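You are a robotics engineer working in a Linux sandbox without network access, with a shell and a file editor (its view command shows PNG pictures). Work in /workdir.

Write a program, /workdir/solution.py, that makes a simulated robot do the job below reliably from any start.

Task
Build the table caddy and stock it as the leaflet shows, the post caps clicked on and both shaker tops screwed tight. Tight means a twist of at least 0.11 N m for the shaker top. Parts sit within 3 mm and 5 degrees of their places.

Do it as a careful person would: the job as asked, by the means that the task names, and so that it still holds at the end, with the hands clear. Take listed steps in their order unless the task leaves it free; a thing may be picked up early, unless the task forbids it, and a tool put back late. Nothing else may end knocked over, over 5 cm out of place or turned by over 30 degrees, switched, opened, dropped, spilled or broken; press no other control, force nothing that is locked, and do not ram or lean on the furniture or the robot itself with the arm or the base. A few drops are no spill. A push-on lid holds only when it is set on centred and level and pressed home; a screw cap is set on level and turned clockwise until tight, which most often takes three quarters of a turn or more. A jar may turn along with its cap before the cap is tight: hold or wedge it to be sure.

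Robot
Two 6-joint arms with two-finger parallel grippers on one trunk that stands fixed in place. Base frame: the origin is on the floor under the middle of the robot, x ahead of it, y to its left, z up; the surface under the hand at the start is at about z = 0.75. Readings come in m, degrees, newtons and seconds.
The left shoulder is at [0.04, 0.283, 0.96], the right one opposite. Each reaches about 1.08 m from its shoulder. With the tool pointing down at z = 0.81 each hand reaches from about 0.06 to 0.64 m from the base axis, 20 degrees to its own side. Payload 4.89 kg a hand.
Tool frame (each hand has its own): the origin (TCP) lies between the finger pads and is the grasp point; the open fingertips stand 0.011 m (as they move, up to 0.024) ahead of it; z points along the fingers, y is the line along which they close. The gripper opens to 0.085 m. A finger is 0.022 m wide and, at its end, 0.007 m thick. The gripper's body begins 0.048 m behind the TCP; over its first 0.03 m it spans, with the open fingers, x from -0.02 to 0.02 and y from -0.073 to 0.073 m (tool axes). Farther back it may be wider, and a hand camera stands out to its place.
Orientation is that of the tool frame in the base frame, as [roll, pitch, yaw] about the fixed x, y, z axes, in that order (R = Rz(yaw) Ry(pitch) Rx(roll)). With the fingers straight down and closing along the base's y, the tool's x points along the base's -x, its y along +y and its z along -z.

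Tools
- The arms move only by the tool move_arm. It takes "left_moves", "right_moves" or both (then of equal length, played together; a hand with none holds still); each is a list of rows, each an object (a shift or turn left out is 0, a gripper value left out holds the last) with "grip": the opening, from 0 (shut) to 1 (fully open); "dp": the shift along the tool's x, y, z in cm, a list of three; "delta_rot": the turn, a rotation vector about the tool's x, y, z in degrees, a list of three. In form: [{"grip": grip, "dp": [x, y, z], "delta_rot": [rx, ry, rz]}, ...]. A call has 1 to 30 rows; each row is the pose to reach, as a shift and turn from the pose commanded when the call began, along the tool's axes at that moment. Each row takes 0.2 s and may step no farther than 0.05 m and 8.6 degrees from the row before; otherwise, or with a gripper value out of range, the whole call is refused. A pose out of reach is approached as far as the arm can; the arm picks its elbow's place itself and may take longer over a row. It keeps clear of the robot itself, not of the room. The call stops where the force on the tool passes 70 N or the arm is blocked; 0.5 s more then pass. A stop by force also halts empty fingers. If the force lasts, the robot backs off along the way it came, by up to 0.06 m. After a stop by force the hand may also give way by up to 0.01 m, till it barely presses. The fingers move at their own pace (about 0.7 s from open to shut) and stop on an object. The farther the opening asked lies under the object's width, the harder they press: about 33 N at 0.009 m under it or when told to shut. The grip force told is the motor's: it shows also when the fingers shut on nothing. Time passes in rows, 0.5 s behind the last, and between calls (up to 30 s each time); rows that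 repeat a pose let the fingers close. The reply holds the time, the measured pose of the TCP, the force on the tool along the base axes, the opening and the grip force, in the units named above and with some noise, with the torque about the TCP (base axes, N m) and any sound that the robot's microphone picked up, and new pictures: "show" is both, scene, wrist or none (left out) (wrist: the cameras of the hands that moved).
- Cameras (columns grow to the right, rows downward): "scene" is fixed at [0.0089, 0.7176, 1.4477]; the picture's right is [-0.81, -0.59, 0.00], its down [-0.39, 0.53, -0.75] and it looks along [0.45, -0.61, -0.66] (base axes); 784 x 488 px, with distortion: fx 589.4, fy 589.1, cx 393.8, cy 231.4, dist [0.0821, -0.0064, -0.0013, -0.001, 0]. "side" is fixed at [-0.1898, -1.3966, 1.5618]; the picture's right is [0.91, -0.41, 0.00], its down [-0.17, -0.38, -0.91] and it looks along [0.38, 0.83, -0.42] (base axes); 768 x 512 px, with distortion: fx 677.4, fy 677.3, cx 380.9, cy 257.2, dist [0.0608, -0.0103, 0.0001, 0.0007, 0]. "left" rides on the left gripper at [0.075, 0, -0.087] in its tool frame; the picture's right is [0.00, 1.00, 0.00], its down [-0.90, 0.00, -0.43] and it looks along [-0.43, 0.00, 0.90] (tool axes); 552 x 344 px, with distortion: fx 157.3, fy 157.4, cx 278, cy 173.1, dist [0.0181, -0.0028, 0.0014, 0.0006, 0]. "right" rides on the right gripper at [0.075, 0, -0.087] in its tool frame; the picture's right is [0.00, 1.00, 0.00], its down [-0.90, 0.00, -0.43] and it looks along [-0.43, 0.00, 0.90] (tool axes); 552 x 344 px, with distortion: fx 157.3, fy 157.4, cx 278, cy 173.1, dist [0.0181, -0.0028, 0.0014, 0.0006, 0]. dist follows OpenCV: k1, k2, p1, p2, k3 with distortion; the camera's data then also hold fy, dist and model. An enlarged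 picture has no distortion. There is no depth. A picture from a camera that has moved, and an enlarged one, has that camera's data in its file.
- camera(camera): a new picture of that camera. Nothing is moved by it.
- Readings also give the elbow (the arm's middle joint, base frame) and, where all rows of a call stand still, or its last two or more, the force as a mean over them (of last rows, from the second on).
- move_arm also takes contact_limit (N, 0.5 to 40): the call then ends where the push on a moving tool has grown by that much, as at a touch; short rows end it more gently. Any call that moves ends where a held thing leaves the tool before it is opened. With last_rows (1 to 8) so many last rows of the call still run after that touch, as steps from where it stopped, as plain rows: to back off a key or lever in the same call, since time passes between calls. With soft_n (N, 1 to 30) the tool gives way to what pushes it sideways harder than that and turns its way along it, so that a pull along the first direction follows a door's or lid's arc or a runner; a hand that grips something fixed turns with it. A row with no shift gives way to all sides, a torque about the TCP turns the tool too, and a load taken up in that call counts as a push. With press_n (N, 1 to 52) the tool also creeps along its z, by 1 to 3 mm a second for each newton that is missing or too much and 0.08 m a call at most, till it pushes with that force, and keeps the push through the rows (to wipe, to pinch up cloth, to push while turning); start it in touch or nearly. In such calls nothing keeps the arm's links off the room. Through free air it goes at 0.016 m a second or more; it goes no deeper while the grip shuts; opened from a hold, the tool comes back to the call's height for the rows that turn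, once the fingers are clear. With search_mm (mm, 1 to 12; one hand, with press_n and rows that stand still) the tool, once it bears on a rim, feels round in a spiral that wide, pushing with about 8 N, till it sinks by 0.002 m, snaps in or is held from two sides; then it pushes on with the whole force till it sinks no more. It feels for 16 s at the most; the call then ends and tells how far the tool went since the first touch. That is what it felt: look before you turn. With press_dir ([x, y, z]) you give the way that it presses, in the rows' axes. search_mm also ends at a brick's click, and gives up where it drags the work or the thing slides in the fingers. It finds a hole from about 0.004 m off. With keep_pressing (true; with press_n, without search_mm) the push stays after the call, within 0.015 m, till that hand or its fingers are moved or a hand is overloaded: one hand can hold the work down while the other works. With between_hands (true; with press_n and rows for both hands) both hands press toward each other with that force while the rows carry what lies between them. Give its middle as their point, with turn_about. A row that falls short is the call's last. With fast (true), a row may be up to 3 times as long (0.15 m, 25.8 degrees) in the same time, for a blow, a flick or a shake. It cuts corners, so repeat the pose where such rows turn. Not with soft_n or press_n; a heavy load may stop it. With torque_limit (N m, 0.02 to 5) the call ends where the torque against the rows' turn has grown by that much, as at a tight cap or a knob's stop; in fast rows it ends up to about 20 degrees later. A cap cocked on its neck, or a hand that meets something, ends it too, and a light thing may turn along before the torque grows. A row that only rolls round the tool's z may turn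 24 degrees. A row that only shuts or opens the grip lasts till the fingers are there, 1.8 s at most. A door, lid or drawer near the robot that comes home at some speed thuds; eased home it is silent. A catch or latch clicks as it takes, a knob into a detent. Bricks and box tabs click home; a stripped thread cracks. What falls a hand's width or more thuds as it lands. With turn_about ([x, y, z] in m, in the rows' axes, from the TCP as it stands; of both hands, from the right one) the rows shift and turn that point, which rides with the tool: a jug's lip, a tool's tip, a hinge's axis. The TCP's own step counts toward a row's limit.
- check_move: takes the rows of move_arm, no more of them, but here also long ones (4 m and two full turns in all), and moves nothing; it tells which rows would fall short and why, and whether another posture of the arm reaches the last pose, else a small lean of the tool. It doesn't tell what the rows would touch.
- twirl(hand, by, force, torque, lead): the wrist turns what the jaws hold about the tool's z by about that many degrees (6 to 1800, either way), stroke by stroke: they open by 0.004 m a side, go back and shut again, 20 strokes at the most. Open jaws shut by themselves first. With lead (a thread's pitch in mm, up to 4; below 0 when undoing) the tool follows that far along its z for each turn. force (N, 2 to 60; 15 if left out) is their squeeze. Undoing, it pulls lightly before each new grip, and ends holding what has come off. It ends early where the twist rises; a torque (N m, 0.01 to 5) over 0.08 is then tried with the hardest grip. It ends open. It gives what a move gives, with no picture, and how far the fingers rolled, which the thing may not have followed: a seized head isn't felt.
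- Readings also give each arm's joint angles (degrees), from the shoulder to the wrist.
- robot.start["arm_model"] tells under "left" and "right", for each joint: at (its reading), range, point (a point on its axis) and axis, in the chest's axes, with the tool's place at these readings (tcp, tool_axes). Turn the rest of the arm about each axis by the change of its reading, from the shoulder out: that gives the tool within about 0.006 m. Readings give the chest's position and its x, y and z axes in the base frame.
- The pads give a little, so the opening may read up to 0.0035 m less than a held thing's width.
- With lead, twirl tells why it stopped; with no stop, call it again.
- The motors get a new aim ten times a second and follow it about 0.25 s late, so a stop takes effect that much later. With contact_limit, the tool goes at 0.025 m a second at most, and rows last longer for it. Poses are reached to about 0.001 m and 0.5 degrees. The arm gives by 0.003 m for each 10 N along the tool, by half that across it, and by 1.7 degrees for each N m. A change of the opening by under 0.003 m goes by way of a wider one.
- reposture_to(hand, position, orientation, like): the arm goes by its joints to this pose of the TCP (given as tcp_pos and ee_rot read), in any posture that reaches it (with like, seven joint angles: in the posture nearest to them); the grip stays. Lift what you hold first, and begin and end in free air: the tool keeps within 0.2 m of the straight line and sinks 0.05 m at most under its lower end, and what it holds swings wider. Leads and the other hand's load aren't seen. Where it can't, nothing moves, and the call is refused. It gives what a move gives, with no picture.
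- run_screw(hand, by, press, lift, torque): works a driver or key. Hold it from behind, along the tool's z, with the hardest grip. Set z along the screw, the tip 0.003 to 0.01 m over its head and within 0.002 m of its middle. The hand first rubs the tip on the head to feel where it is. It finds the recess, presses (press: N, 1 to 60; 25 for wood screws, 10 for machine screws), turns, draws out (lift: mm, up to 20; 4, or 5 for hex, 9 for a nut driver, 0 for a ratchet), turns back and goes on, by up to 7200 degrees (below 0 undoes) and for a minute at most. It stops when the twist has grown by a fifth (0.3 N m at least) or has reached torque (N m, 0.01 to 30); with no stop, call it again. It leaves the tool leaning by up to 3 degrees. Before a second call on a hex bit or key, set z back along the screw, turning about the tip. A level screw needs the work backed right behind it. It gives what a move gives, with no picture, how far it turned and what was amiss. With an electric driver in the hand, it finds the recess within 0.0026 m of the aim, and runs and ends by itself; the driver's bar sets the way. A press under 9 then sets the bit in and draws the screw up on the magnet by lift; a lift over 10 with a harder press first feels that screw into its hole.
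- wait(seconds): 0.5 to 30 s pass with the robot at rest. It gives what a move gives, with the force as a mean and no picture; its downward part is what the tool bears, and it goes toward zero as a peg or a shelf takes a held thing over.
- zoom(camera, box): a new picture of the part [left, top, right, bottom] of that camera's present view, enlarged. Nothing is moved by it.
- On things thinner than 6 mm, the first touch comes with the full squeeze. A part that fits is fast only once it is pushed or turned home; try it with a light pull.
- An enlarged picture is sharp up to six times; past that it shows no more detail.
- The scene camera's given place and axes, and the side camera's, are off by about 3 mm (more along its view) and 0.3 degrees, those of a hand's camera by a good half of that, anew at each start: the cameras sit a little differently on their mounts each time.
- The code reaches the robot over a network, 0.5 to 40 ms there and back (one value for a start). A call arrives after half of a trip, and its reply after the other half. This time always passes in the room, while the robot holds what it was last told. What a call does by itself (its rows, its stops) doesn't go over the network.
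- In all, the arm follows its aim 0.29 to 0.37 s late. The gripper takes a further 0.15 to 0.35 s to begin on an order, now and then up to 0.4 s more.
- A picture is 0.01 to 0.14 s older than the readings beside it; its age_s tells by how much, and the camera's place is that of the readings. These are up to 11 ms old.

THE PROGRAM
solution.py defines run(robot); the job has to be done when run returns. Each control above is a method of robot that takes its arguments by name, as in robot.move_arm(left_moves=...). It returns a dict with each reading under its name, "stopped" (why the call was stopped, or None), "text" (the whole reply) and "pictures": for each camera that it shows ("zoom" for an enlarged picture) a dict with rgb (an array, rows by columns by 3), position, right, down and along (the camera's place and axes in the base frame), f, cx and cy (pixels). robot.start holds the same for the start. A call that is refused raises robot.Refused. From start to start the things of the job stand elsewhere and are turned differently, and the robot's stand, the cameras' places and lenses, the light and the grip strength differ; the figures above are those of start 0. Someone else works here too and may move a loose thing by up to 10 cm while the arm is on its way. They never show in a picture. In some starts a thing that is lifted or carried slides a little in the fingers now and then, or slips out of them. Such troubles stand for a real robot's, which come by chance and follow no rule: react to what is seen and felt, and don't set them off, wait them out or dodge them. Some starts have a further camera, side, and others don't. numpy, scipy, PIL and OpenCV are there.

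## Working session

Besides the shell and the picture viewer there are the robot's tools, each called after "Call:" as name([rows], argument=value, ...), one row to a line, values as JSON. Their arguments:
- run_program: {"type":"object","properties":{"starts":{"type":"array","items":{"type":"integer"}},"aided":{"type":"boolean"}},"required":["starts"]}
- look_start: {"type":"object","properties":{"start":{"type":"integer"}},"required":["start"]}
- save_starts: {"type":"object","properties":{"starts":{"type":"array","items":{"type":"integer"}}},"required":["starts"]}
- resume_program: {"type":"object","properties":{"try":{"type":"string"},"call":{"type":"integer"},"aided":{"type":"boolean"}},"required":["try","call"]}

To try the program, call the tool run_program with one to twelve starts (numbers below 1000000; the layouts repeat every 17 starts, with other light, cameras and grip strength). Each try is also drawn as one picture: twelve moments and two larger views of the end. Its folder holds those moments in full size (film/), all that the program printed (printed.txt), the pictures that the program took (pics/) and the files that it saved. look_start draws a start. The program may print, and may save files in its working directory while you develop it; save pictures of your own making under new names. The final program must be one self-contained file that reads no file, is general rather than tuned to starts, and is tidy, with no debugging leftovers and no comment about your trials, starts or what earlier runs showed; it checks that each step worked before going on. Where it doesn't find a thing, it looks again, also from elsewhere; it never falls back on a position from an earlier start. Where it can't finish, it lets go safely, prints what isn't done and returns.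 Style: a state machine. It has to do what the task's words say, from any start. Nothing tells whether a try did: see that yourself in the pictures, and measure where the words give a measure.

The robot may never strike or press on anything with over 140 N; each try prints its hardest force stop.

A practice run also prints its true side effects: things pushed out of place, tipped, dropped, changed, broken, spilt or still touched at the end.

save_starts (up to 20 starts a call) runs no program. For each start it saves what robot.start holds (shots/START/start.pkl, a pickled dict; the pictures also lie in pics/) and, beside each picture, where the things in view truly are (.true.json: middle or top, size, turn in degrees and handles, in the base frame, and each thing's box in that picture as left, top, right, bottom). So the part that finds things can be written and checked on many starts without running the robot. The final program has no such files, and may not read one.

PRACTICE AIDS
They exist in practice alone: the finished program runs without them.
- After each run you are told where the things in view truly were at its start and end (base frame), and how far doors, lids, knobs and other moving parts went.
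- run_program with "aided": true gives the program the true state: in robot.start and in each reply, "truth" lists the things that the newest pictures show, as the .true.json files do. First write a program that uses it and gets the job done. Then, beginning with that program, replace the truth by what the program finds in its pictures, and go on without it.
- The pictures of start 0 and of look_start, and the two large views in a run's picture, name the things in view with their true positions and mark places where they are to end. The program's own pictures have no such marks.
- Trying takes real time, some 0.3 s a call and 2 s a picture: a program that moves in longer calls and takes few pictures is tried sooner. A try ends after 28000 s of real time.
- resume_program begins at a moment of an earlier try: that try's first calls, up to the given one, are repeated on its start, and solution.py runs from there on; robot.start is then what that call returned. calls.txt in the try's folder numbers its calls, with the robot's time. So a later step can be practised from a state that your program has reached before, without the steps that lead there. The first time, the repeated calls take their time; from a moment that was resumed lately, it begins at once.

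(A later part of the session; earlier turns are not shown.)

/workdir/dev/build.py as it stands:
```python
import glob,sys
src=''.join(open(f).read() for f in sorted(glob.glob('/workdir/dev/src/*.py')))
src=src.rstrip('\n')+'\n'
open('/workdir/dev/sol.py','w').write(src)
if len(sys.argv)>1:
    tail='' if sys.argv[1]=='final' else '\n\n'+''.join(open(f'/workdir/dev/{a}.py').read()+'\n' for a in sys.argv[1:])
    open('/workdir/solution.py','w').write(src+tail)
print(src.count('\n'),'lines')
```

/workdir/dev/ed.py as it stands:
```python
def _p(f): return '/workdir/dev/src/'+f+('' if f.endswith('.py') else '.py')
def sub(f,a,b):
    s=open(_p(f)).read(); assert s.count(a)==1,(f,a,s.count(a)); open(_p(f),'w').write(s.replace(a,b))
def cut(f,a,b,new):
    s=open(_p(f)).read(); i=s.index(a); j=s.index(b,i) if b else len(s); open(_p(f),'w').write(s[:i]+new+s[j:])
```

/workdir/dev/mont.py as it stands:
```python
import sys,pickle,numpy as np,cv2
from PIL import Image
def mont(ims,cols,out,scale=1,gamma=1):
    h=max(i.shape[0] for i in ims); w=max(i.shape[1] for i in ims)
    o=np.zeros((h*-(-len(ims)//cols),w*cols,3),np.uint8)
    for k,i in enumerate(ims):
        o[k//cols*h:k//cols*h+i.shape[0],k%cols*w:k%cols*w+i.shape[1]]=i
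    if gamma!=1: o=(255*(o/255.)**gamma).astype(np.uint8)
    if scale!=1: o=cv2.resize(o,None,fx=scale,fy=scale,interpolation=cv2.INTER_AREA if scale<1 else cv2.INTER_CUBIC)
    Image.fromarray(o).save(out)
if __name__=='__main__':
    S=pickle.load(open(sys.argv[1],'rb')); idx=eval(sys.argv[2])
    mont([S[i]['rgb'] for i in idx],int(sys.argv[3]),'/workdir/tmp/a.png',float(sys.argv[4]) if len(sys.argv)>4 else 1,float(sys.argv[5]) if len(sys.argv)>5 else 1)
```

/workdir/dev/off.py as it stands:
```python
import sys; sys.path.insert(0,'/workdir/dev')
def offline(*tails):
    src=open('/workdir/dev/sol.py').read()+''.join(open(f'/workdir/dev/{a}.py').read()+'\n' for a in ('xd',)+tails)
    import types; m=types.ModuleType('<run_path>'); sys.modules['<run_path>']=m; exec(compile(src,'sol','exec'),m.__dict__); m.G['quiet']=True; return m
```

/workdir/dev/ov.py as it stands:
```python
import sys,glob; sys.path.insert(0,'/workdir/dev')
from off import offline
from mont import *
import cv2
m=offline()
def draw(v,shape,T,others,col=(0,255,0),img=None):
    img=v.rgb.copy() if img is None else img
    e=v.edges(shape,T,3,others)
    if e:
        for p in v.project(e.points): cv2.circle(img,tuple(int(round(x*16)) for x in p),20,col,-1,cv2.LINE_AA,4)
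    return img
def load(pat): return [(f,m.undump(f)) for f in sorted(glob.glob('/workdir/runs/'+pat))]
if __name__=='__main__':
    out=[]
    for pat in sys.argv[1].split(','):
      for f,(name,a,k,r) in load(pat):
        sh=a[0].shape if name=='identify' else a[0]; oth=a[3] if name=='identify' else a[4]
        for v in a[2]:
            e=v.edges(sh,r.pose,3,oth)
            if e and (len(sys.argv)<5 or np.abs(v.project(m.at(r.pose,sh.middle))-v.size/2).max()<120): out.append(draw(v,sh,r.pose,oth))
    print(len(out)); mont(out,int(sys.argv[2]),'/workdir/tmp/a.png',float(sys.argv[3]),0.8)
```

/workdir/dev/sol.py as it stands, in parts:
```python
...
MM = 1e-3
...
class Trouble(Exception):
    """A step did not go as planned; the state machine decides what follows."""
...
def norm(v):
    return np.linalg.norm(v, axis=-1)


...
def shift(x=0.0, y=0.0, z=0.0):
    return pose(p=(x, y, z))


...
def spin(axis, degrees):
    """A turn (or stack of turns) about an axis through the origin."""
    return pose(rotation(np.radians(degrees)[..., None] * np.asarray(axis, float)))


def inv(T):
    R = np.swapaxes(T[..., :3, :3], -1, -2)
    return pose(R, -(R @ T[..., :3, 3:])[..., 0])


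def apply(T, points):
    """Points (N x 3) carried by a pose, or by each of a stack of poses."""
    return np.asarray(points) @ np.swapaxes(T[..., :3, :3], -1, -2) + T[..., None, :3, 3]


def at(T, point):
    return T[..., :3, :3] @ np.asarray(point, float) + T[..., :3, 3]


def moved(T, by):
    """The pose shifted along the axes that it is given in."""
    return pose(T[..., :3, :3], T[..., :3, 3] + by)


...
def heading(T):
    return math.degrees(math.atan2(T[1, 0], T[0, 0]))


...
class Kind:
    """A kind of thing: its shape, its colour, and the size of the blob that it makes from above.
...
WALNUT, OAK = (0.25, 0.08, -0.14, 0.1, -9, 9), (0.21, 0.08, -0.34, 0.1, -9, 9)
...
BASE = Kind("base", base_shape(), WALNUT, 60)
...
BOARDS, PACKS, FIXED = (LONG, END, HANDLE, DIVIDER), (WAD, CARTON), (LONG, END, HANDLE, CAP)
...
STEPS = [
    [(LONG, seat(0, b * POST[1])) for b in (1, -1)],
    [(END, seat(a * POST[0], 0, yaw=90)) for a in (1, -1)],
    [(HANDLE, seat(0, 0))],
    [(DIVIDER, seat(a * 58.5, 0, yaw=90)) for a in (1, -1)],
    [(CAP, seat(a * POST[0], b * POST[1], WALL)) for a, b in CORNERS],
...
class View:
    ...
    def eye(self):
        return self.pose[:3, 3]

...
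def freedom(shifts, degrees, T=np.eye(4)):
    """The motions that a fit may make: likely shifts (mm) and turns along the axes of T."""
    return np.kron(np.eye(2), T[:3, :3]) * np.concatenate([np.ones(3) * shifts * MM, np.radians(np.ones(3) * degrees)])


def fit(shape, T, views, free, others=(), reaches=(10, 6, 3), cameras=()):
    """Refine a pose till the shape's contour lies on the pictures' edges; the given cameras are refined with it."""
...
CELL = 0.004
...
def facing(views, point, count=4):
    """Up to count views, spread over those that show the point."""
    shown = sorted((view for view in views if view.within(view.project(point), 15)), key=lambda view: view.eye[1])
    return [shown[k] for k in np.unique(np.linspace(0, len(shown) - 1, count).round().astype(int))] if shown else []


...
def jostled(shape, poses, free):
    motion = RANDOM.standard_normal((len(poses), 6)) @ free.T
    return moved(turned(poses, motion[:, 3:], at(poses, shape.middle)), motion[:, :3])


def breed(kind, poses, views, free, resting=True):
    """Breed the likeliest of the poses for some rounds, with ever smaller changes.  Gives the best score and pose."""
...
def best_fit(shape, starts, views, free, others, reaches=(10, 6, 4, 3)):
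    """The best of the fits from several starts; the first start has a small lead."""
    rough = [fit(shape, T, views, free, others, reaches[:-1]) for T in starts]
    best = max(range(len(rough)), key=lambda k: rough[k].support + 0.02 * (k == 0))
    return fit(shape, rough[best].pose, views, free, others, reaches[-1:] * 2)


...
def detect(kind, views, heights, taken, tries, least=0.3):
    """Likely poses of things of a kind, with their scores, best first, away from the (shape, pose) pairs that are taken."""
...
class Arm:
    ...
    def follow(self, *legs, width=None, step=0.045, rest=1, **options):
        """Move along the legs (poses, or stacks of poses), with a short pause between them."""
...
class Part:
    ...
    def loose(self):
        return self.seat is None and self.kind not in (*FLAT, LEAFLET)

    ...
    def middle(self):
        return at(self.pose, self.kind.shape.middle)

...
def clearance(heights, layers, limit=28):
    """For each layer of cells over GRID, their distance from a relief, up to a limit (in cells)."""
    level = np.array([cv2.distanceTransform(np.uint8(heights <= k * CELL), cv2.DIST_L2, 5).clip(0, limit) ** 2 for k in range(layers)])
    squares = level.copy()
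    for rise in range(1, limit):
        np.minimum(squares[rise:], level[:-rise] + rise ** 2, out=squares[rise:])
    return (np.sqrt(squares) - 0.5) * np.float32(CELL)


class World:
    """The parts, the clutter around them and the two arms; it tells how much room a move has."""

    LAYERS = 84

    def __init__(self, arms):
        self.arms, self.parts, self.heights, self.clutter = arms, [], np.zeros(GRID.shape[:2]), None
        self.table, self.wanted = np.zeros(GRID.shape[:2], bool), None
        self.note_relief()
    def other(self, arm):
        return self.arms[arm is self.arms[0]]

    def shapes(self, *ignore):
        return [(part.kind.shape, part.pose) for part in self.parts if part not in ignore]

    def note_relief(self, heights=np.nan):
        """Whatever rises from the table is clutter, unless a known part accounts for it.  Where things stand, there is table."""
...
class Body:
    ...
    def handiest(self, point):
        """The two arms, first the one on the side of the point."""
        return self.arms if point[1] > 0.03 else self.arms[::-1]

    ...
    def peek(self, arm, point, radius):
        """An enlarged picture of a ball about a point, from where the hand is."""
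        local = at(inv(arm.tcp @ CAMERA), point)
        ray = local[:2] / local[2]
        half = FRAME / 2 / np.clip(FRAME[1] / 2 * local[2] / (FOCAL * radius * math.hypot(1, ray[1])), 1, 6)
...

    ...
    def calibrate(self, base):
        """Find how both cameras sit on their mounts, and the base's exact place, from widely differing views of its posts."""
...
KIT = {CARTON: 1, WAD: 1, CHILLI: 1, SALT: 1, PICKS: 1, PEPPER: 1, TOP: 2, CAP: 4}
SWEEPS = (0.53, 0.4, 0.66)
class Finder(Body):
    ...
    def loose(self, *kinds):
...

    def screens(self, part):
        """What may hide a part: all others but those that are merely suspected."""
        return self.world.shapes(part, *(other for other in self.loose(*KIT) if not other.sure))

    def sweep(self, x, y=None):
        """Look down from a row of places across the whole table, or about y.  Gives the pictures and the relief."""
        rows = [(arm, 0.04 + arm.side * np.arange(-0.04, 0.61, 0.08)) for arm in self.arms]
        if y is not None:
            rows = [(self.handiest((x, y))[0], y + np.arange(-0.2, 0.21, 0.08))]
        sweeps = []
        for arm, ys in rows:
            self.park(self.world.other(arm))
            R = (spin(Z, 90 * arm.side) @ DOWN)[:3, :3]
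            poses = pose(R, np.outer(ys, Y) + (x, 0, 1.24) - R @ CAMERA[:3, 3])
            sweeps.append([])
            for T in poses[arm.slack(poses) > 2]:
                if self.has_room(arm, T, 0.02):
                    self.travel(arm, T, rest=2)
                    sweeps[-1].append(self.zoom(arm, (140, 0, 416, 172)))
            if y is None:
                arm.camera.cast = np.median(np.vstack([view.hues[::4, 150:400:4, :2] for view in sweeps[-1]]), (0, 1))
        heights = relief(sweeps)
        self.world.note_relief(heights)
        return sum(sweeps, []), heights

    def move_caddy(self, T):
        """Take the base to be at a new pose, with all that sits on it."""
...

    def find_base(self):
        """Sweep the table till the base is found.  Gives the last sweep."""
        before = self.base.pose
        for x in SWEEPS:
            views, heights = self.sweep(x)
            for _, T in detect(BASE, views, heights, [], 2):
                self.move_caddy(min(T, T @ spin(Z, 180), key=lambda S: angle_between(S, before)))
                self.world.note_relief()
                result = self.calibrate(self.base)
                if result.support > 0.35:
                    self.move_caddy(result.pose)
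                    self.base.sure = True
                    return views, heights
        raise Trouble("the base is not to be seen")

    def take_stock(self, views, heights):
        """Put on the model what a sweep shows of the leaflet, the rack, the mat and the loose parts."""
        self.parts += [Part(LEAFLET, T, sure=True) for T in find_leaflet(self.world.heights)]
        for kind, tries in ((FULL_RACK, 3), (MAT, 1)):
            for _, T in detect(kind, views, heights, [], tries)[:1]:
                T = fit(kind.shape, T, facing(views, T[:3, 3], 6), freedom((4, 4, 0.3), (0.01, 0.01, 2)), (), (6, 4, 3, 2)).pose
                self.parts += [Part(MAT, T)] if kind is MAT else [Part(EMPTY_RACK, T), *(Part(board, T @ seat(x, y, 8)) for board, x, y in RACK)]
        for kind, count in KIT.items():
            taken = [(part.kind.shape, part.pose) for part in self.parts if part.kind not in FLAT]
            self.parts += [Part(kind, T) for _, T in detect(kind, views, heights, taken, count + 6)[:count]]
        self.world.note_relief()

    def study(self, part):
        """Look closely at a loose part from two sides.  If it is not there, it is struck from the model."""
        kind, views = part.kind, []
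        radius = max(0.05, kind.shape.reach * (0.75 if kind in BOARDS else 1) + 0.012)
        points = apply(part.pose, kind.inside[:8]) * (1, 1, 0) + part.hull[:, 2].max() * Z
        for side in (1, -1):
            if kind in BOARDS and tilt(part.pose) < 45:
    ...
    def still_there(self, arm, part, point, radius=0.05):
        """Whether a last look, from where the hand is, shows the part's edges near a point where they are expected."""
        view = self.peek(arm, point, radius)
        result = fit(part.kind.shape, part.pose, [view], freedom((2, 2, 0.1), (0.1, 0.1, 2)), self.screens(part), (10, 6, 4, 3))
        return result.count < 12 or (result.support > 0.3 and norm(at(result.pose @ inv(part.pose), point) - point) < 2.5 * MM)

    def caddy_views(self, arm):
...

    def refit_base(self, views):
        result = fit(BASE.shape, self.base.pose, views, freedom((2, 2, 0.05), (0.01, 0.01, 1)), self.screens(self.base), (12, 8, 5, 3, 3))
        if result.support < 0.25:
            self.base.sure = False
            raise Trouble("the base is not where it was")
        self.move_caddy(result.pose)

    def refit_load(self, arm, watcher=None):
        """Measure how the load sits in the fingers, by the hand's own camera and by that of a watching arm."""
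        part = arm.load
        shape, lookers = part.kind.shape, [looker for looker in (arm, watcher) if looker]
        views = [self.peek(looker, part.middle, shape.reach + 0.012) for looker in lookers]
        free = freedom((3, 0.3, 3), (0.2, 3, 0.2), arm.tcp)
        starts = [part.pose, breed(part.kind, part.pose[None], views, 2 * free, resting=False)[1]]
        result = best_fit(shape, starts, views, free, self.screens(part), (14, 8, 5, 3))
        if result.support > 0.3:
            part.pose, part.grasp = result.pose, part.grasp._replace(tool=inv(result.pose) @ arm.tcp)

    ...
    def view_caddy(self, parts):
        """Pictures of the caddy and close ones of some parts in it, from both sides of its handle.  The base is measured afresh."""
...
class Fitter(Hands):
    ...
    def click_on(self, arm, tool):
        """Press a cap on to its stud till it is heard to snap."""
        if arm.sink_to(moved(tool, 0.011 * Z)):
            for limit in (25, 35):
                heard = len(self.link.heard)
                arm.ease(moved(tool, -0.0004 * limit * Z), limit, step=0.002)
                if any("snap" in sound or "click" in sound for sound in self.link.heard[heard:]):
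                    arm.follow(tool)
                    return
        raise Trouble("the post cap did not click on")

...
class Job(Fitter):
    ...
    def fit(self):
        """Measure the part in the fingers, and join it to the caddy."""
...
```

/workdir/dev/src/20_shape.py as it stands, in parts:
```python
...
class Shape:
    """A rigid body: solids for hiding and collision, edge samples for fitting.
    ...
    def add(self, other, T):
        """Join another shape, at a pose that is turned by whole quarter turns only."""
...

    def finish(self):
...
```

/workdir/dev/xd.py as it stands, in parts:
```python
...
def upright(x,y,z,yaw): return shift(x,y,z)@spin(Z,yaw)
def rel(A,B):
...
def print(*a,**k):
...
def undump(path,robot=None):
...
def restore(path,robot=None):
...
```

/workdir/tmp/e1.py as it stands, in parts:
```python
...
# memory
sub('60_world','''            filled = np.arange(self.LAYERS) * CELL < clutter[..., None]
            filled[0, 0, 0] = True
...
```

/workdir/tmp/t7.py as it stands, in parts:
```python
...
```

```bash
cd /workdir; cat > tmp/e2.py <<'E'
import sys; sys.path.insert(0,'dev')
from ed import *
cut('60_world','    level = np.array([cv2.distanceTransform(np.uint8','class World:','''    flat = np.array([cv2.distanceTransform(np.uint8(heights <= k * CELL), cv2.DIST_L2, 5).clip(0, limit) ** 2 for k in range(layers)])
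    for k in reversed(range(layers)):
        below = flat[max(k - limit, 0):k + 1]
        flat[k] = (np.sqrt(np.min(below + np.arange(len(below), dtype=np.float32)[::-1, None, None] ** 2, 0)) - 0.5) * CELL
    return flat


''')
sub('67_finder','''    def screens(self, part):
        """What may hide a part: all others but those that are merely suspected."""
        return self.world.shapes(part, *(other for other in self.loose(*KIT) if not other.sure))
''','''    def screens(self, *parts):
        """What may hide the parts: all others but those that are merely suspected."""
        return self.world.shapes(*parts, *(other for other in self.loose(*KIT) if not other.sure))

    def looks(self, part):
        """The shape that a part shows, and what may hide it.  The base shows as one with the parts that are fixed on it."""
        members = [other for other in self.parts if part is self.base and other.seat is not None and other.kind in FIXED]
        shape = Shape()
        for kind, T in [(part.kind, np.eye(4)), *((member.kind, member.seat) for member in members)]:
            shape.add(kind.shape, T)
        return shape.finish(), self.screens(part, *members)
''')
sub('67_finder','''            rows = [(self.handiest((x, y))[0], y + np.arange(-0.2, 0.21, 0.08))]''','''            rows = [(next(arm for arm in self.handiest((x, y)) if not arm.load), y + np.arange(-0.2, 0.21, 0.08))]''')
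cut('67_finder','    def find_base(self):','    def take_stock(','''    def find_base(self):
        """Sweep the table till the base is found, and calibrate the cameras on it.  Gives the last sweep."""
        for x in SWEEPS:
            views, heights = self.sweep(x)
            for _, T in detect(BASE, views, heights, [], 2):
                self.base.pose = T if heading(T) < 0 else T @ spin(Z, 180)
                self.world.note_relief()
                result = self.calibrate(self.base)
                if result.support > 0.45:
                    self.base.pose, self.base.sure = result.pose, True
                    return views, heights
                for arm in self.arms:
                    arm.camera.mount = np.zeros(6)
        raise Trouble("the base is not to be seen")

    def find_caddy(self):
        """Sweep about the place where the caddy stood till it is found again, and measure it closely."""
        shape, (x, y, _) = self.looks(self.base)[0], self.base.middle
        kind = Kind("caddy", shape, BASE.colour, 60, tint=0.1)
        for row in np.clip(x + np.array([0, -0.08, 0.08]), 0.4, 0.66):
            views = facing(self.sweep(row, y)[0], self.base.middle)
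            poses = jostled(shape, np.repeat([self.base.pose], 12000, 0), freedom((45, 45, 0), (0, 0, 20)))
            rough = breed(kind, poses, views, freedom((10, 10, 0), (0, 0, 5)), resting=False)[1]
            result = fit(shape, rough, views, freedom((4, 4, 0.05), (0.01, 0.01, 2)), (), (6, 4, 3, 2))
            if result.support > 0.35:
                self.move_caddy(result.pose)
                self.world.note_relief()
                self.view_caddy([])
                self.base.sure = True
                return
        raise Trouble("the caddy is not to be seen")

''')
sub('67_finder','''        view = self.peek(arm, point, radius)
        result = fit(part.kind.shape, part.pose, [view], freedom((2, 2, 0.1), (0.1, 0.1, 2)), self.screens(part), (10, 6, 4, 3))
''','''        shape, screens = self.looks(part)
        result = fit(shape, part.pose, [self.peek(arm, point, radius)], freedom((2, 2, 0.1), (0.1, 0.1, 2)), screens, (10, 6, 4, 3))
''')
sub('67_finder','''        result = fit(BASE.shape, self.base.pose, views, freedom((2, 2, 0.05), (0.01, 0.01, 1)), self.screens(self.base), (12, 8, 5, 3, 3))
''','''        shape, screens = self.looks(self.base)
        result = fit(shape, self.base.pose, views, freedom((2, 2, 0.05), (0.01, 0.01, 1)), screens, (12, 8, 5, 3, 3))
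''')
sub('80_fitter','''                    arm.follow(tool)
                    return
''','''                    arm.follow(arm.tcp)
                    return
''')
E
python3 tmp/e2.py; python3 dev/build.py; python3 tmp/t7.py | grep peak
cat > tmp/t8.py <<'E'
import sys,glob; sys.path.insert(0,'dev')
from off import offline
m=offline(); globals().update({k:v for k,v in m.__dict__.items() if not k.startswith('__') and k!='print'})
def compo(T,others):
    shape=Shape(); shape.add(BASE.shape,np.eye(4)); rest=[]; n=0
    for sh,S in others:
        st=[seat for step in STEPS for k,seat in step if k.shape is sh and k in FIXED and norm((inv(T)@S-seat)[:3,3])<.006]
        if st: shape.add(sh,st[0]); n+=1
        else: rest.append((sh,S))
    return shape.finish(),rest,n
if __name__=='__main__':
  for run in sys.argv[1:]:
    for f in sorted(glob.glob('runs/%s/rec/*refit_base*'%run)+glob.glob('runs/%s/rec/*still_there_BASE*'%run)):
        _,a,k,r=undump(f); t=time.time(); sh,rest,n=compo(a[1],a[4])
        q=fit(sh,a[1],a[2],a[3],rest,a[5]); t=time.time()-t
        bad=[fit(sh,a[1]@shift(*(np.array(d)*MM))@spin(Z,w),a[2],a[3],rest,a[5]) for d,w in (((0,4,0),0),((5,-3,0),1),((0,12,0),0),((15,0,0),0),((20,20,0),8))]
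        print(f.split('/')[-1][:16],n,'old %.2f %4d'%(r.support,r.count),'new %.2f %4d'%(q.support,q.count),rel(r.pose,q.pose)[:40].ljust(40),'%.1fs'%t,' '.join('%.2f/%.0f'%(b.support,norm((b.pose-q.pose)[:3,3])*1e3) for b in bad))
E
python3 tmp/t8.py 045_start81 045_start77
```

```text
2250 lines
libs peak 80 now 82
import peak 99 now 102
views 15 (347, 552, 3) peak 150 now 154
relief peak 251 now 157
base peak 251 now 237
rack peak 251 now 244
kit peak 251 now 253
world peak 298 now 279
0144_refit_base_ 0 old 0.71  870 new 0.71  870 d=(0.0 0.0 0.0) r=(0.0 0.0 0.0)          0.1s 0.71/0 0.71/0 0.26/12 0.38/12 0.15/23
0180_refit_base_ 1 old 0.66  702 new 0.60  953 d=(0.1 -0.1 -0.1) r=(0.0 -0.0 0.0)       0.1s 0.60/0 0.60/0 0.19/13 0.38/12 0.14/25
0207_refit_base_ 2 old 0.58 1162 new 0.70 2118 d=(-0.0 -0.0 -0.2) r=(0.0 0.0 0.0)       0.2s 0.70/0 0.70/0 0.20/11 0.52/12 0.10/26
0220_refit_base_ 2 old 0.55  640 new 0.69 1115 d=(-0.0 0.0 -0.0) r=(0.0 0.0 0.0)        0.1s 0.69/0 0.69/0 0.23/6 0.49/12 0.15/23
0254_refit_base_ 3 old 0.55  628 new 0.71 1214 d=(-0.2 -0.0 -0.1) r=(-0.0 0.0 0.1)      0.1s 0.71/0 0.71/0 0.40/5 0.46/13 0.15/25
0278_refit_base_ 4 old 0.57 1062 new 0.66 2589 d=(-0.0 0.0 -0.1) r=(0.0 0.0 0.1)        0.2s 0.66/0 0.66/0 0.22/10 0.48/13 0.11/25
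0291_refit_base_ 4 old 0.51  482 new 0.66  882 d=(0.0 0.0 -0.1) r=(-0.0 -0.0 0.1)       0.1s 0.66/0 0.66/0 0.22/7 0.39/14 0.16/25
0326_refit_base_ 5 old 0.58  899 new 0.66 2663 d=(-0.0 0.2 0.0) r=(-0.0 0.0 0.0)        0.2s 0.66/0 0.66/0 0.20/9 0.41/13 0.12/26
0341_refit_base_ 5 old 0.42  507 new 0.66 1453 d=(0.2 2.9 -0.2) r=(0.0 0.0 0.1)         0.2s 0.66/0 0.66/0 0.39/5 0.38/12 0.14/26
0417_refit_base_ 5 old 0.41  530 new 0.66 1476 d=(0.2 2.7 0.0) r=(0.0 -0.0 0.1)         0.1s 0.66/0 0.66/0 0.39/5 0.40/12 0.12/25
0473_refit_base_ 5 old 0.57  993 new 0.65 3115 d=(-0.2 -0.2 0.2) r=(0.0 0.0 0.0)        0.3s 0.65/0 0.65/0 0.31/5 0.43/13 0.11/27
0484_still_there 5 old 0.69  242 new 0.72  558 d=(-0.0 0.3 -0.2) r=(0.3 -0.0 0.0)       0.1s 0.72/0 0.72/0 0.23/9 0.46/13 0.21/25
0501_still_there 6 old 0.66  107 new 0.74  407 d=(-0.2 -0.4 0.0) r=(0.0 -0.1 -0.1)      0.0s 0.44/5 0.54/5 0.26/11 0.46/12 0.19/27
0518_still_there 7 old 0.64  226 new 0.63  506 d=(-0.4 -0.4 -0.1) r=(0.2 -0.4 -0.0)     0.1s 0.63/0 0.64/0 0.26/12 0.39/13 0.12/30
0538_still_there 8 old 0.55  150 new 0.67  463 d=(-0.4 -0.8 0.2) r=(-0.2 -0.4 0.3)      0.0s 0.67/0 0.67/0 0.24/12 0.32/14 0.09/28
0554_refit_base_ 9 old 0.58  637 new 0.64 2739 d=(-0.1 -0.0 0.2) r=(0.0 0.0 0.1)        0.3s 0.64/0 0.64/0 0.20/8 0.39/13 0.12/26
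0576_still_there 9 old 0.44  123 new 0.57  480 d=(-1.5 1.3 0.1) r=(0.0 0.2 0.9)         0.1s 0.57/0 0.57/0 0.18/14 0.35/14 0.08/28
0599_still_there 9 old 0.65  113 new 0.58  500 d=(-0.0 -0.4 0.2) r=(0.1 -0.2 -0.0)      0.1s 0.25/4 0.46/5 0.17/13 0.39/13 0.06/28
0618_still_there 9 old 0.47   92 new 0.65  575 d=(1.6 -2.9 0.2) r=(0.0 -0.2 1.7)        0.1s 0.27/4 0.65/0 0.17/12 0.39/13 0.10/28
0644_refit_base_ 9 old 0.59  410 new 0.64 1778 d=(-0.1 -0.2 0.2) r=(0.0 -0.0 -0.0)      0.2s 0.64/0 0.64/0 0.21/11 0.42/12 0.12/30
0672_refit_base_ 9 old 0.59  552 new 0.64 2756 d=(-0.2 -0.1 0.2) r=(-0.0 0.0 0.0)       0.3s 0.64/0 0.64/0 0.19/13 0.42/13 0.12/29
0680_still_there 9 old 0.70   81 new 0.67  711 d=(-0.9 -0.3 0.4) r=(0.2 0.2 -0.1)       0.1s 0.32/4 0.51/5 0.22/11 0.52/18 0.16/29
0739_still_there 9 old 0.50  157 new 0.58  641 d=(-0.0 0.2 0.0) r=(0.1 0.1 0.0)         0.1s 0.58/0 0.37/5 0.25/10 0.30/16 0.13/24
0787_refit_base_ 9 old 0.54  505 new 0.45 2496 d=(0.2 0.5 0.4) r=(-0.1 -0.0 -0.2)       0.4s 0.45/0 0.45/0 0.17/9 0.25/14 0.10/29
0806_refit_base_ 9 old 0.59  523 new 0.50 2710 d=(0.0 0.2 0.4) r=(-0.1 -0.0 0.1)        0.4s 0.50/0 0.50/0 0.22/8 0.30/15 0.14/26
0831_refit_base_ 9 old 0.59  313 new 0.56 1162 d=(-0.2 -0.2 0.1) r=(0.0 -0.0 -0.1)      0.2s 0.56/0 0.56/0 0.25/9 0.30/16 0.14/27
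0852_refit_base_ 9 old 0.52  517 new 0.49 2465 d=(0.1 0.3 0.3) r=(-0.1 0.0 0.1)         0.4s 0.49/0 0.49/0 0.20/9 0.31/16 0.15/25
0867_refit_base_ 9 old 0.61  567 new 0.53 2846 d=(0.2 0.2 0.3) r=(-0.1 0.0 0.1)         0.4s 0.53/0 0.53/0 0.22/13 0.32/16 0.16/26
0879_refit_base_ 9 old 0.59  324 new 0.55 1481 d=(-0.0 0.1 0.3) r=(-0.0 -0.0 0.0)       0.2s 0.55/0 0.55/0 0.22/11 0.33/18 0.15/29
0902_refit_base_ 9 old 0.53  568 new 0.50 2380 d=(0.1 0.3 0.2) r=(-0.1 0.0 0.1)         0.4s 0.50/0 0.50/0 0.22/13 0.29/15 0.16/27
0919_refit_base_ 9 old 0.57  598 new 0.51 2655 d=(0.2 0.2 0.4) r=(-0.0 0.0 0.0)         0.4s 0.51/0 0.51/0 0.25/13 0.31/16 0.18/26
0935_refit_base_ 9 old 0.59  595 new 0.51 2635 d=(0.0 0.1 0.5) r=(-0.0 0.0 0.0)         0.4s 0.51/0 0.51/0 0.26/13 0.29/14 0.19/28
0144_refit_base_ 0 old 0.66  911 new 0.66  911 d=(0.0 0.0 0.0) r=(0.0 0.0 0.0)          0.1s 0.66/0 0.66/0 0.21/13 0.34/12 0.18/24
0178_refit_base_ 1 old 0.54  744 new 0.65  994 d=(-0.0 0.1 0.0) r=(-0.0 -0.0 0.0)       0.1s 0.65/0 0.65/0 0.22/14 0.40/12 0.13/24
0205_refit_base_ 2 old 0.65 1178 new 0.67 2158 d=(-0.0 -0.0 0.0) r=(-0.0 0.0 0.0)       0.2s 0.67/0 0.67/0 0.21/12 0.47/12 0.13/27
0218_refit_base_ 2 old 0.58  519 new 0.72  969 d=(0.0 0.0 0.1) r=(-0.0 0.0 0.0)         0.1s 0.72/0 0.72/0 0.34/5 0.49/12 0.11/24
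0249_refit_base_ 3 old 0.58  549 new 0.68 1099 d=(0.0 0.0 0.1) r=(-0.0 0.0 0.0)         0.1s 0.68/0 0.52/6 0.37/5 0.45/13 0.12/25
0273_refit_base_ 4 old 0.56 1208 new 0.61 2715 d=(-0.5 -0.1 0.0) r=(-0.0 0.0 0.0)       0.3s 0.61/0 0.61/0 0.31/11 0.42/12 0.11/25
0286_refit_base_ 4 old 0.46  343 new 0.62  780 d=(0.0 0.2 0.1) r=(-0.0 0.0 0.0)         0.1s 0.62/0 0.62/0 0.29/8 0.41/13 0.13/27
0314_refit_base_ 5 old 0.63  935 new 0.58 2714 d=(-0.1 -0.2 -0.1) r=(0.0 0.0 -0.0)      0.2s 0.58/0 0.58/0 0.19/9 0.37/12 0.11/27
0327_refit_base_ 5 old 0.60  511 new 0.49 1491 d=(-0.2 -1.0 0.1) r=(0.0 -0.0 0.3)       0.2s 0.49/0 0.49/0 0.15/9 0.32/5 0.09/31
0370_refit_base_ 5 old 0.57  802 new 0.52 2280 d=(0.6 0.0 0.3) r=(-0.0 -0.0 0.1)        0.2s 0.26/2 0.52/0 0.21/10 0.43/5 0.11/31
0404_refit_base_ 5 old 0.54 1142 new 0.56 3400 d=(0.0 0.0 0.1) r=(0.0 0.0 0.1)          0.3s 0.56/0 0.56/0 0.23/11 0.34/12 0.12/25
0415_still_there 5 old 0.55  192 new 0.59  469 d=(0.3 -0.2 -0.0) r=(0.3 0.1 -0.0)       0.0s 0.59/0 0.59/0 0.23/15 0.29/13 0.20/23
0433_still_there 6 old 0.49  128 new 0.52  411 d=(0.2 0.2 0.3) r=(0.2 0.0 0.0)          0.0s 0.52/0 0.52/0 0.20/12 0.33/13 0.14/25
0450_still_there 7 old 0.73  187 new 0.71  410 d=(0.1 -0.0 0.1) r=(0.2 -0.0 0.0)        0.1s 0.71/0 0.71/0 0.43/9 0.44/12 0.13/28
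0467_still_there 8 old 0.52  121 new 0.63  551 d=(0.3 0.3 0.1) r=(0.1 -0.1 0.1)         0.1s 0.40/4 0.63/0 0.34/14 0.40/12 0.09/27
0470_refit_base_ 8 old 0.56  448 new 0.63 1535 d=(-0.1 -0.1 0.2) r=(0.0 -0.0 0.1)       0.2s 0.63/0 0.63/0 0.20/12 0.38/11 0.11/27
0488_refit_base_ 9 old 0.52  636 new 0.61 2852 d=(0.0 -0.0 0.1) r=(0.0 0.0 0.0)         0.3s 0.61/0 0.61/0 0.17/10 0.34/13 0.12/25
0496_still_there 9 old 0.54  118 new 0.53  469 d=(-0.5 -0.2 0.1) r=(0.0 0.1 0.1)        0.1s 0.53/0 0.53/0 0.27/9 0.36/13 0.08/29
0515_still_there 9 old 0.71   72 new 0.56  588 d=(-0.1 0.2 0.5) r=(0.1 0.1 0.1)         0.1s 0.32/6 0.31/3 0.24/13 0.37/14 0.16/26
0519_still_there 9 old 0.54  125 new 0.62  519 d=(-1.0 -1.2 0.3) r=(0.0 0.1 -0.7)       0.1s 0.62/0 0.62/0 0.20/10 0.38/15 0.12/25
0539_still_there 9 old 0.54  171 new 0.65  548 d=(0.1 0.1 0.1) r=(0.1 0.1 0.1)          0.1s 0.65/0 0.65/0 0.24/11 0.27/12 0.09/29
0560_still_there 9 old 0.48  129 new 0.58  465 d=(1.3 -1.2 0.3) r=(0.0 -0.1 0.7)        0.1s 0.58/0 0.58/0 0.21/12 0.39/15 0.11/27
0586_refit_base_ 9 old 0.51  672 new 0.59 2859 d=(-0.0 -0.2 0.4) r=(0.0 0.0 0.1)        0.5s 0.59/0 0.59/0 0.19/12 0.36/16 0.13/28
0596_still_there 9 old 0.48   53 new 0.65  555 d=(-0.0 -3.8 0.2) r=(-0.1 0.1 -1.1)      0.1s 0.30/3 0.23/4 0.27/8 0.46/16 0.15/28
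0644_still_there 9 old 0.78   11 new 0.55  359 d=(1.0 -0.5 0.4) r=(-0.6 0.0 0.4)        0.1s 0.56/0 0.52/0 0.19/12 0.45/12 0.16/28
0670_refit_base_ 9 old 0.17  506 new 0.13 2212 d=(-1.7 2.6 -0.1) r=(0.0 0.0 -0.4)       0.3s 0.12/3 0.13/5 0.10/13 0.12/16 0.11/28
0855_refit_base_ 9 old 0.50  562 new 0.40 2552 d=(-0.0 0.1 0.4) r=(-0.0 -0.0 0.1)       0.4s 0.40/0 0.40/0 0.18/11 0.28/14 0.12/28
0870_refit_base_ 9 old 0.47  677 new 0.47 2789 d=(0.3 0.0 0.4) r=(-0.0 0.0 -0.1)        0.4s 0.47/0 0.47/0 0.22/11 0.30/14 0.13/27
0889_refit_base_ 9 old 0.69  293 new 0.42 1130 d=(-0.2 -0.2 0.1) r=(0.0 0.0 0.0)        0.2s 0.42/0 0.32/3 0.24/9 0.28/15 0.13/28
0915_refit_base_ 9 old 0.68  294 new 0.44 1134 d=(-0.3 -0.3 0.0) r=(0.0 0.0 0.0)        0.2s 0.44/0 0.31/3 0.22/7 0.29/15 0.14/27
0941_refit_base_ 9 old 0.67  293 new 0.44 1125 d=(-0.3 -0.3 0.0) r=(0.0 0.0 0.0)        0.2s 0.44/0 0.33/2 0.23/9 0.30/15 0.14/27
0967_refit_base_ 9 old 0.67  293 new 0.44 1135 d=(-0.2 -0.3 0.0) r=(0.0 0.0 0.0)        0.2s 0.44/0 0.34/1 0.24/9 0.31/15 0.13/27
0993_refit_base_ 9 old 0.69  291 new 0.44 1127 d=(-0.2 -0.3 0.0) r=(0.0 0.0 0.1)        0.2s 0.44/0 0.30/4 0.21/8 0.30/15 0.13/27
1019_refit_base_ 9 old 0.68  295 new 0.44 1130 d=(-0.3 -0.3 0.0) r=(0.0 0.0 0.0)        0.2s 0.44/0 0.44/0 0.23/9 0.30/15 0.13/28
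```

```bash
cd /workdir; cat > tmp/e3.py <<'E'
import sys; sys.path.insert(0,'dev')
from ed import *
cut('67_finder','    def find_caddy(self):','    def take_stock(','''    def match_caddy(self, views, play):
        """The best fit of the caddy to some pictures: where it was, or some play (mm) from there."""
        (shape, screens), before = self.looks(self.base), self.base.pose
        poses = jostled(shape, np.repeat([before], 200 * play, 0), freedom((play, play, 0), (0, 0, play / 2)))
        found = breed(Kind("caddy", shape, WALNUT, 60, tint=0), poses, views, freedom((10, 10, 0), (0, 0, 5)), resting=False)[1]
        screens = screens if self.base.sure else ()
        return best_fit(shape, [before, found], views, freedom((2, 2, 0.05), (0.01, 0.01, 1)), screens, (12, 8, 5, 3))

''')
cut('67_finder','    def refit_base(self, views):','    def refit_load(','''    def refit_base(self, views):
        result = self.match_caddy(views, 15)
        if result.support < 0.3 or norm(apply(result.pose, BASE.shape.hull) - self.base.hull).max() > 0.012:
            self.base.sure = False
            raise Trouble("the caddy is not where it was")
        self.move_caddy(result.pose)

''')
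sub('67_finder','''        return result.count < 12 or (result.support > 0.3 and norm(at(result.pose @ inv(part.pose), point) - point) < 2.5 * MM)
''','''        least, most = (0.45, 2 * MM) if part is self.base else (0.3, 2.5 * MM)
        return result.count < 12 or (result.support > least and norm(at(result.pose @ inv(part.pose), point) - point) < most)
''')
E
python3 tmp/e3.py; python3 dev/build.py
cat > tmp/t9.py <<'E'
import sys,glob; sys.path.insert(0,'dev')
from off import offline
m=offline(); globals().update({k:v for k,v in m.__dict__.items() if not k.startswith('__') and k!='print'})
def job_at(run,n):
    fs=[f for f in sorted(glob.glob('runs/%s/ck/*'%run)) if int(f.split('/')[-1][:4])<=n]
    return restore(fs[-1])[0]
rng=np.random.default_rng(1)
run='045_start77'
for pat in ('0710_detect','0795_detect'):
    f=glob.glob('runs/%s/rec/%s*'%(run,pat))[0]; _,(kind,V,H,taken,n),_,r=undump(f)
    job=job_at(run,674); job.base.sure=False
    for v in V: v.camera.mount=[a for a in job.arms if (a.side>0)==(v.given[1,0]*0+ (V.index(v)<7))][0].camera.mount
    true=upright(.4127,.125,.7498,-101.9)
    for k in range(6):
        a=rng.uniform(0,6.3); d=rng.uniform(.03,.1); job.move_caddy(moved(true@spin(Z,rng.uniform(-30,30)),d*np.array([np.cos(a),np.sin(a),0])))
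        vs=facing([v for v in V if abs(v.eye[1]-job.base.middle[1])<.21],job.base.middle); t=time.time()
        q=job.match_caddy(vs,50); print(len(vs),rel(true,job.base.pose),'->','%.2f %d'%(q.support,q.count),rel(true,q.pose),'%.1fs'%(time.time()-t))
for n in (670,488,273,144):
    f=glob.glob('runs/%s/rec/%04d_refit_base*'%(run,n))[0]; _,a,k,r=undump(f); job=job_at(run,n); T0=a[1]
    for d,w in (((0,0,0),0),((0,4,0),0),((5,-3,0),1),((0,12,0),0),((15,0,0),0),((30,0,0),0),((20,20,0),8)):
        job.move_caddy(T0@shift(*(np.array(d)*MM))@spin(Z,w)); t=time.time(); q=job.match_caddy(a[2],15); print(n,d,w,'%.2f %d'%(q.support,q.count),rel(T0,q.pose),'%.1fs'%(time.time()-t))
E
python3 tmp/t9.py
```

```text
2241 lines
4 d=(27.7 -92.5 0.0) r=(0.0 0.0 -21.4) -> 0.56 4201 d=(0.2 0.3 0.1) r=(-0.1 -0.0 0.0) 1.2s
4 d=(5.1 51.6 0.0) r=(0.0 0.0 -4.6) -> 0.56 4201 d=(0.2 0.3 0.1) r=(-0.1 -0.0 0.0) 1.2s
4 d=(44.5 38.2 0.0) r=(0.0 0.0 3.0) -> 0.55 3644 d=(0.2 0.3 0.0) r=(-0.1 -0.0 -0.1) 1.2s
4 d=(-30.8 76.8 0.0) r=(0.0 0.0 2.3) -> 0.55 4201 d=(0.2 0.3 0.1) r=(-0.1 -0.0 0.0) 1.2s
4 d=(-64.4 -55.8 0.0) r=(0.0 0.0 -11.8) -> 0.56 4050 d=(0.2 0.4 0.1) r=(-0.1 0.0 0.0) 1.2s
4 d=(-3.0 -39.3 0.0) r=(0.0 0.0 -5.8) -> 0.56 4201 d=(0.2 0.3 0.1) r=(-0.1 -0.0 0.0) 1.1s
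4 d=(-48.2 3.9 0.0) r=(0.0 0.0 15.0) -> 0.54 4026 d=(-2.2 -2.4 -0.5) r=(-0.1 -0.0 0.1) 1.2s
4 d=(-58.8 -25.1 0.0) r=(0.0 0.0 28.8) -> 0.44 3919 d=(-2.1 -1.6 -0.4) r=(-0.0 -0.0 0.3) 1.2s
4 d=(1.4 80.7 0.0) r=(0.0 0.0 2.5) -> 0.39 4107 d=(-1.1 -1.0 -0.3) r=(-0.0 -0.0 0.2) 1.2s
4 d=(-38.3 -15.3 0.0) r=(0.0 0.0 28.2) -> 0.39 3914 d=(-0.4 -0.5 -0.1) r=(-0.0 -0.0 0.2) 1.1s
4 d=(11.9 -36.2 0.0) r=(0.0 0.0 7.4) -> 0.39 4107 d=(-1.1 -1.0 -0.3) r=(-0.0 -0.0 0.2) 1.1s
4 d=(67.5 27.6 0.0) r=(0.0 0.0 25.0) -> 0.38 4029 d=(-0.2 -0.5 -0.1) r=(0.0 0.0 -0.1) 1.2s
670 (0, 0, 0) 0 0.49 2681 d=(-2.2 -29.5 0.2) r=(-0.1 -0.0 -12.7) 0.7s
670 (0, 4, 0) 0 0.49 2681 d=(-2.2 -29.5 0.2) r=(-0.1 -0.0 -12.7) 0.7s
670 (5, -3, 0) 1 0.49 2681 d=(-2.2 -29.5 0.2) r=(-0.1 -0.0 -12.7) 0.6s
670 (0, 12, 0) 0 0.49 2681 d=(-2.2 -29.5 0.2) r=(-0.1 -0.0 -12.7) 0.6s
670 (15, 0, 0) 0 0.49 2681 d=(-2.2 -29.5 0.2) r=(-0.1 -0.0 -12.7) 0.6s
670 (30, 0, 0) 0 0.49 2681 d=(-2.2 -29.5 0.2) r=(-0.1 -0.0 -12.7) 0.6s
670 (20, 20, 0) 8 0.49 2681 d=(-2.2 -29.5 0.2) r=(-0.1 -0.0 -12.7) 0.6s
488 (0, 0, 0) 0 0.61 2853 d=(0.6 -0.3 0.1) r=(0.0 0.0 -0.0) 0.8s
488 (0, 4, 0) 0 0.61 2854 d=(0.6 -0.3 0.1) r=(0.0 0.0 -0.0) 0.7s
488 (5, -3, 0) 1 0.60 2869 d=(0.6 -0.3 0.1) r=(0.0 0.0 -0.0) 0.7s
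488 (0, 12, 0) 0 0.61 2850 d=(0.6 -0.3 0.1) r=(0.0 0.0 -0.0) 0.7s
488 (15, 0, 0) 0 0.60 2886 d=(0.6 -0.3 0.1) r=(0.0 0.0 -0.0) 0.7s
488 (30, 0, 0) 0 0.60 2861 d=(0.6 -0.3 0.1) r=(0.0 0.0 -0.0) 0.7s
488 (20, 20, 0) 8 0.60 2869 d=(0.6 -0.3 0.1) r=(0.0 -0.0 -0.0) 0.7s
273 (0, 0, 0) 0 0.61 2715 d=(-0.6 -0.1 0.1) r=(-0.0 -0.0 -0.0) 0.7s
273 (0, 4, 0) 0 0.61 2715 d=(-0.6 -0.1 0.1) r=(-0.0 -0.0 -0.0) 0.7s
273 (5, -3, 0) 1 0.61 2715 d=(-0.6 -0.1 0.1) r=(-0.0 -0.0 -0.0) 0.7s
273 (0, 12, 0) 0 0.61 2715 d=(-0.6 -0.1 0.1) r=(-0.0 -0.0 -0.0) 0.7s
273 (15, 0, 0) 0 0.61 2715 d=(-0.6 -0.1 0.1) r=(-0.0 -0.0 -0.0) 0.6s
273 (30, 0, 0) 0 0.61 2715 d=(-0.6 -0.1 0.1) r=(-0.0 -0.0 -0.0) 0.6s
273 (20, 20, 0) 8 0.61 2715 d=(-0.6 -0.1 0.1) r=(-0.0 -0.0 -0.0) 0.6s
144 (0, 0, 0) 0 0.67 911 d=(-0.2 0.2 0.3) r=(0.0 0.0 -0.1) 0.3s
144 (0, 4, 0) 0 0.67 911 d=(-0.2 0.2 0.3) r=(0.0 0.0 -0.1) 0.3s
144 (5, -3, 0) 1 0.67 911 d=(-0.2 0.2 0.3) r=(0.0 0.0 -0.1) 0.3s
144 (0, 12, 0) 0 0.67 911 d=(-0.2 0.2 0.3) r=(0.0 0.0 -0.1) 0.3s
144 (15, 0, 0) 0 0.67 911 d=(-0.2 0.2 0.3) r=(0.0 0.0 -0.1) 0.3s
144 (30, 0, 0) 0 0.67 911 d=(-0.2 0.2 0.3) r=(0.0 0.0 -0.1) 0.3s
144 (20, 20, 0) 8 0.67 911 d=(-0.2 0.2 0.3) r=(0.0 0.0 -0.1) 0.3s
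```

```bash
cd /workdir; for k in CAP TOP; do echo $k; grep -h "study $k" runs/04[345]*/log.txt | sed 's/.*sup \([0-9.]*\) n \([0-9]*\).* tilt \([0-9.]*\) col \([0-9.]*\)/\1\/\3\/\4/' | sort -n | tr '\n' ' '; echo; done; for k in CAP TOP; do grep -h "refit_load $k" runs/04[345]*/log.txt | awk '{print $6}' | sort -n | tr '\n' ' '; echo; done
```

```text
CAP
0.33/16.5/0.90 0.33/19.5/0.88 0.38/19.0/0.86 0.43/13.1/0.93 0.44/8.9/0.89 0.45/9.2/0.88 0.47/6.2/0.10 0.59/28.2/0.92 0.67/0.0/0.94 0.71/0.0/0.90 0.71/0.0/0.92 0.73/0.0/0.85 0.73/0.0/0.91 0.74/0.0/0.96 0.76/0.0/0.86 0.76/0.0/0.89 0.76/0.0/0.91 0.76/0.0/0.91 0.76/0.0/0.91 0.76/0.0/0.91 0.76/0.0/0.95 0.77/0.0/0.94 0.77/0.0/0.95 0.78/0.0/0.90 0.78/0.0/0.92 0.78/0.0/0.97 0.79/0.0/0.81 0.79/0.0/0.92 0.79/0.0/0.93 0.79/0.0/0.95 0.79/0.1/0.94 0.80/0.0/0.87 0.80/0.0/0.92 0.80/0.0/0.95 0.81/0.0/0.89 0.81/0.0/0.89 0.81/0.0/0.93 0.81/0.0/0.94 0.81/0.0/0.96 0.82/0.0/0.85 0.83/0.0/0.89 0.83/0.0/0.90 0.83/0.0/0.91 0.83/0.0/0.94 0.83/0.0/0.95 0.84/0.0/0.89 0.84/0.0/0.92 0.84/0.0/0.92 0.84/0.0/0.94 0.85/0.0/0.91 0.85/0.0/0.92 0.85/0.0/0.92 0.85/0.0/0.93 0.86/0.0/0.90 0.86/0.0/0.93 0.86/0.0/0.94 0.86/0.0/0.94 0.86/0.0/0.95 0.87/0.0/0.88 0.87/0.0/0.89 0.87/0.0/0.94 0.87/0.0/0.94 0.88/0.0/0.91 0.88/0.0/0.93 0.88/0.0/0.93 0.88/0.0/0.94 0.88/0.0/0.95 0.89/0.0/0.87 0.89/0.0/0.90 0.89/0.0/0.94 
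TOP
0.13/85.1/0.17 0.42/65.4/0.87 0.44/101.8/0.87 0.46/169.4/0.88 0.47/82.8/0.86 0.48/100.7/0.96 0.51/83.7/0.88 0.58/77.8/0.86 0.62/0.0/0.90 0.63/0.0/0.82 0.63/0.0/0.91 0.63/0.0/0.93 0.63/78.4/0.86 0.64/0.1/0.83 0.65/26.2/0.89 0.68/0.0/0.86 0.69/0.1/0.89 0.71/0.0/0.89 0.71/0.1/0.86 0.73/0.0/0.86 0.73/0.1/0.83 0.74/0.0/0.80 0.74/0.0/0.86 0.75/0.0/0.78 0.75/0.0/0.88 0.76/0.0/0.81 0.76/0.0/0.83 0.77/0.0/0.84 0.77/0.0/0.85 0.77/0.0/0.87 0.77/0.0/0.89 0.77/0.0/0.89 0.78/0.1/0.85 0.78/0.1/0.87 0.79/0.0/0.80 0.79/0.0/0.87 0.81/0.0/0.86 0.81/18.3/0.86 0.82/0.0/0.71 0.82/13.3/0.88 0.84/0.0/0.81 
0.23 0.38 0.39 0.46 0.48 0.50 0.58 0.62 0.63 0.64 0.66 0.66 0.66 0.68 0.70 0.70 0.70 0.70 0.71 0.71 0.71 0.71 0.71 0.71 0.72 0.72 0.72 0.72 0.72 0.73 0.74 0.74 0.74 0.75 0.75 0.75 0.76 0.76 0.76 0.76 0.77 0.77 0.78 0.78 0.79 0.80 0.80 0.80 0.81 0.83 0.83 0.89 
0.59 0.61 0.65 0.65 0.70 0.70 0.71 0.73 0.75 0.76 0.77 0.77 0.77 0.78 0.78 0.78 0.80 0.80 0.80 0.81 0.81 0.82 0.83 0.83 0.84 0.84 0.84 0.84 0.85 0.85 
```

```bash
cd /workdir; grep -E "study (CAP|TOP) sup 0.[345]" runs/04[345]*/log.txt | sed 's/runs\///; s/\/log.txt//' | cut -c1-170; L=$(grep -E "study CAP sup 0.[345]" runs/04[345]*/log.txt | awk '{split($1,a,"/"); printf "%s/rec/%04d_study_CAP*,", a[2], $3}'); python3 dev/ov.py "${L%,}" 4 0.8
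```

```text
044_start53: > 133 study CAP sup 0.38 n 117 d=(-0.4 0.5 0.8) r=(10.1 -5.6 -0.1) (373.3 -90.2 754.6) yaw 92.0 tilt 19.0 col 0.86
044_start53: > 254 study CAP sup 0.44 n 109 d=(-2.2 -3.5 -3.7) r=(-23.1 16.8 14.2) (375.2 -89.7 749.9) yaw 144.7 tilt 8.9 col 0.89
044_start53: > 609 study CAP sup 0.59 n 126 d=(-2.5 -1.6 3.2) r=(-8.0 17.8 4.6) (377.7 -89.9 753.5) yaw 146.2 tilt 28.2 col 0.92
044_start57: > 85 study TOP sup 0.48 n 263 d=(-8.7 7.2 17.5) r=(105.2 -130.2 -4.3) (722.4 157.2 765.7) yaw 116.0 tilt 100.7 col 0.96
044_start57: > 847 study TOP sup 0.44 n 264 d=(-1.2 -1.2 -0.4) r=(-0.6 -1.0 -0.4) (722.4 155.7 764.8) yaw 119.6 tilt 101.8 col 0.87
044_start57: > 857 study TOP sup 0.42 n 194 d=(9.9 -8.9 13.0) r=(-16.3 167.3 -9.0) (705.7 154.9 773.0) yaw -65.6 tilt 65.4 col 0.87
044_start57: > 867 study TOP sup 0.51 n 306 d=(6.3 -3.1 -1.7) r=(-24.9 -1.7 -65.6) (704.0 150.1 767.9) yaw -100.5 tilt 83.7 col 0.88
044_start57: > 877 study TOP sup 0.47 n 305 d=(-1.2 -3.8 -0.3) r=(0.9 0.0 -0.0) (703.5 151.4 771.6) yaw -100.5 tilt 82.8 col 0.86
044_start57: > 887 study TOP sup 0.58 n 193 d=(-2.4 0.2 1.4) r=(5.1 11.8 -0.3) (705.4 153.6 771.6) yaw -112.2 tilt 77.8 col 0.86
045_start70: > 133 study CAP sup 0.33 n 122 d=(0.9 -0.0 2.5) r=(7.8 -11.3 2.8) (373.4 -89.6 755.1) yaw 97.8 tilt 19.5 col 0.88
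045_start73: > 135 study CAP sup 0.43 n 122 d=(0.0 -0.9 0.6) r=(-7.0 -6.1 -49.5) (383.4 -147.0 754.5) yaw 79.6 tilt 13.1 col 0.93
045_start73: > 527 study CAP sup 0.47 n 14 d=(-1.8 -0.1 -87.5) r=(-6.0 -1.4 14.4) (628.1 200.0 754.3) yaw 90.1 tilt 6.2 col 0.10
045_start80: > 92 study TOP sup 0.46 n 230 d=(-1.5 -1.4 6.5) r=(-112.4 136.0 -16.6) (528.3 -402.5 767.0) yaw -53.5 tilt 169.4 col 0.88
045_start80: > 120 study CAP sup 0.33 n 122 d=(0.8 -0.2 0.0) r=(-3.0 -8.0 0.2) (383.4 -140.6 755.0) yaw 175.6 tilt 16.5 col 0.90
045_start83: > 121 study CAP sup 0.45 n 109 d=(-1.7 -0.2 -3.1) r=(-13.7 10.3 -123.6) (383.5 -196.4 750.6) yaw 64.6 tilt 9.2 col 0.88
16
```

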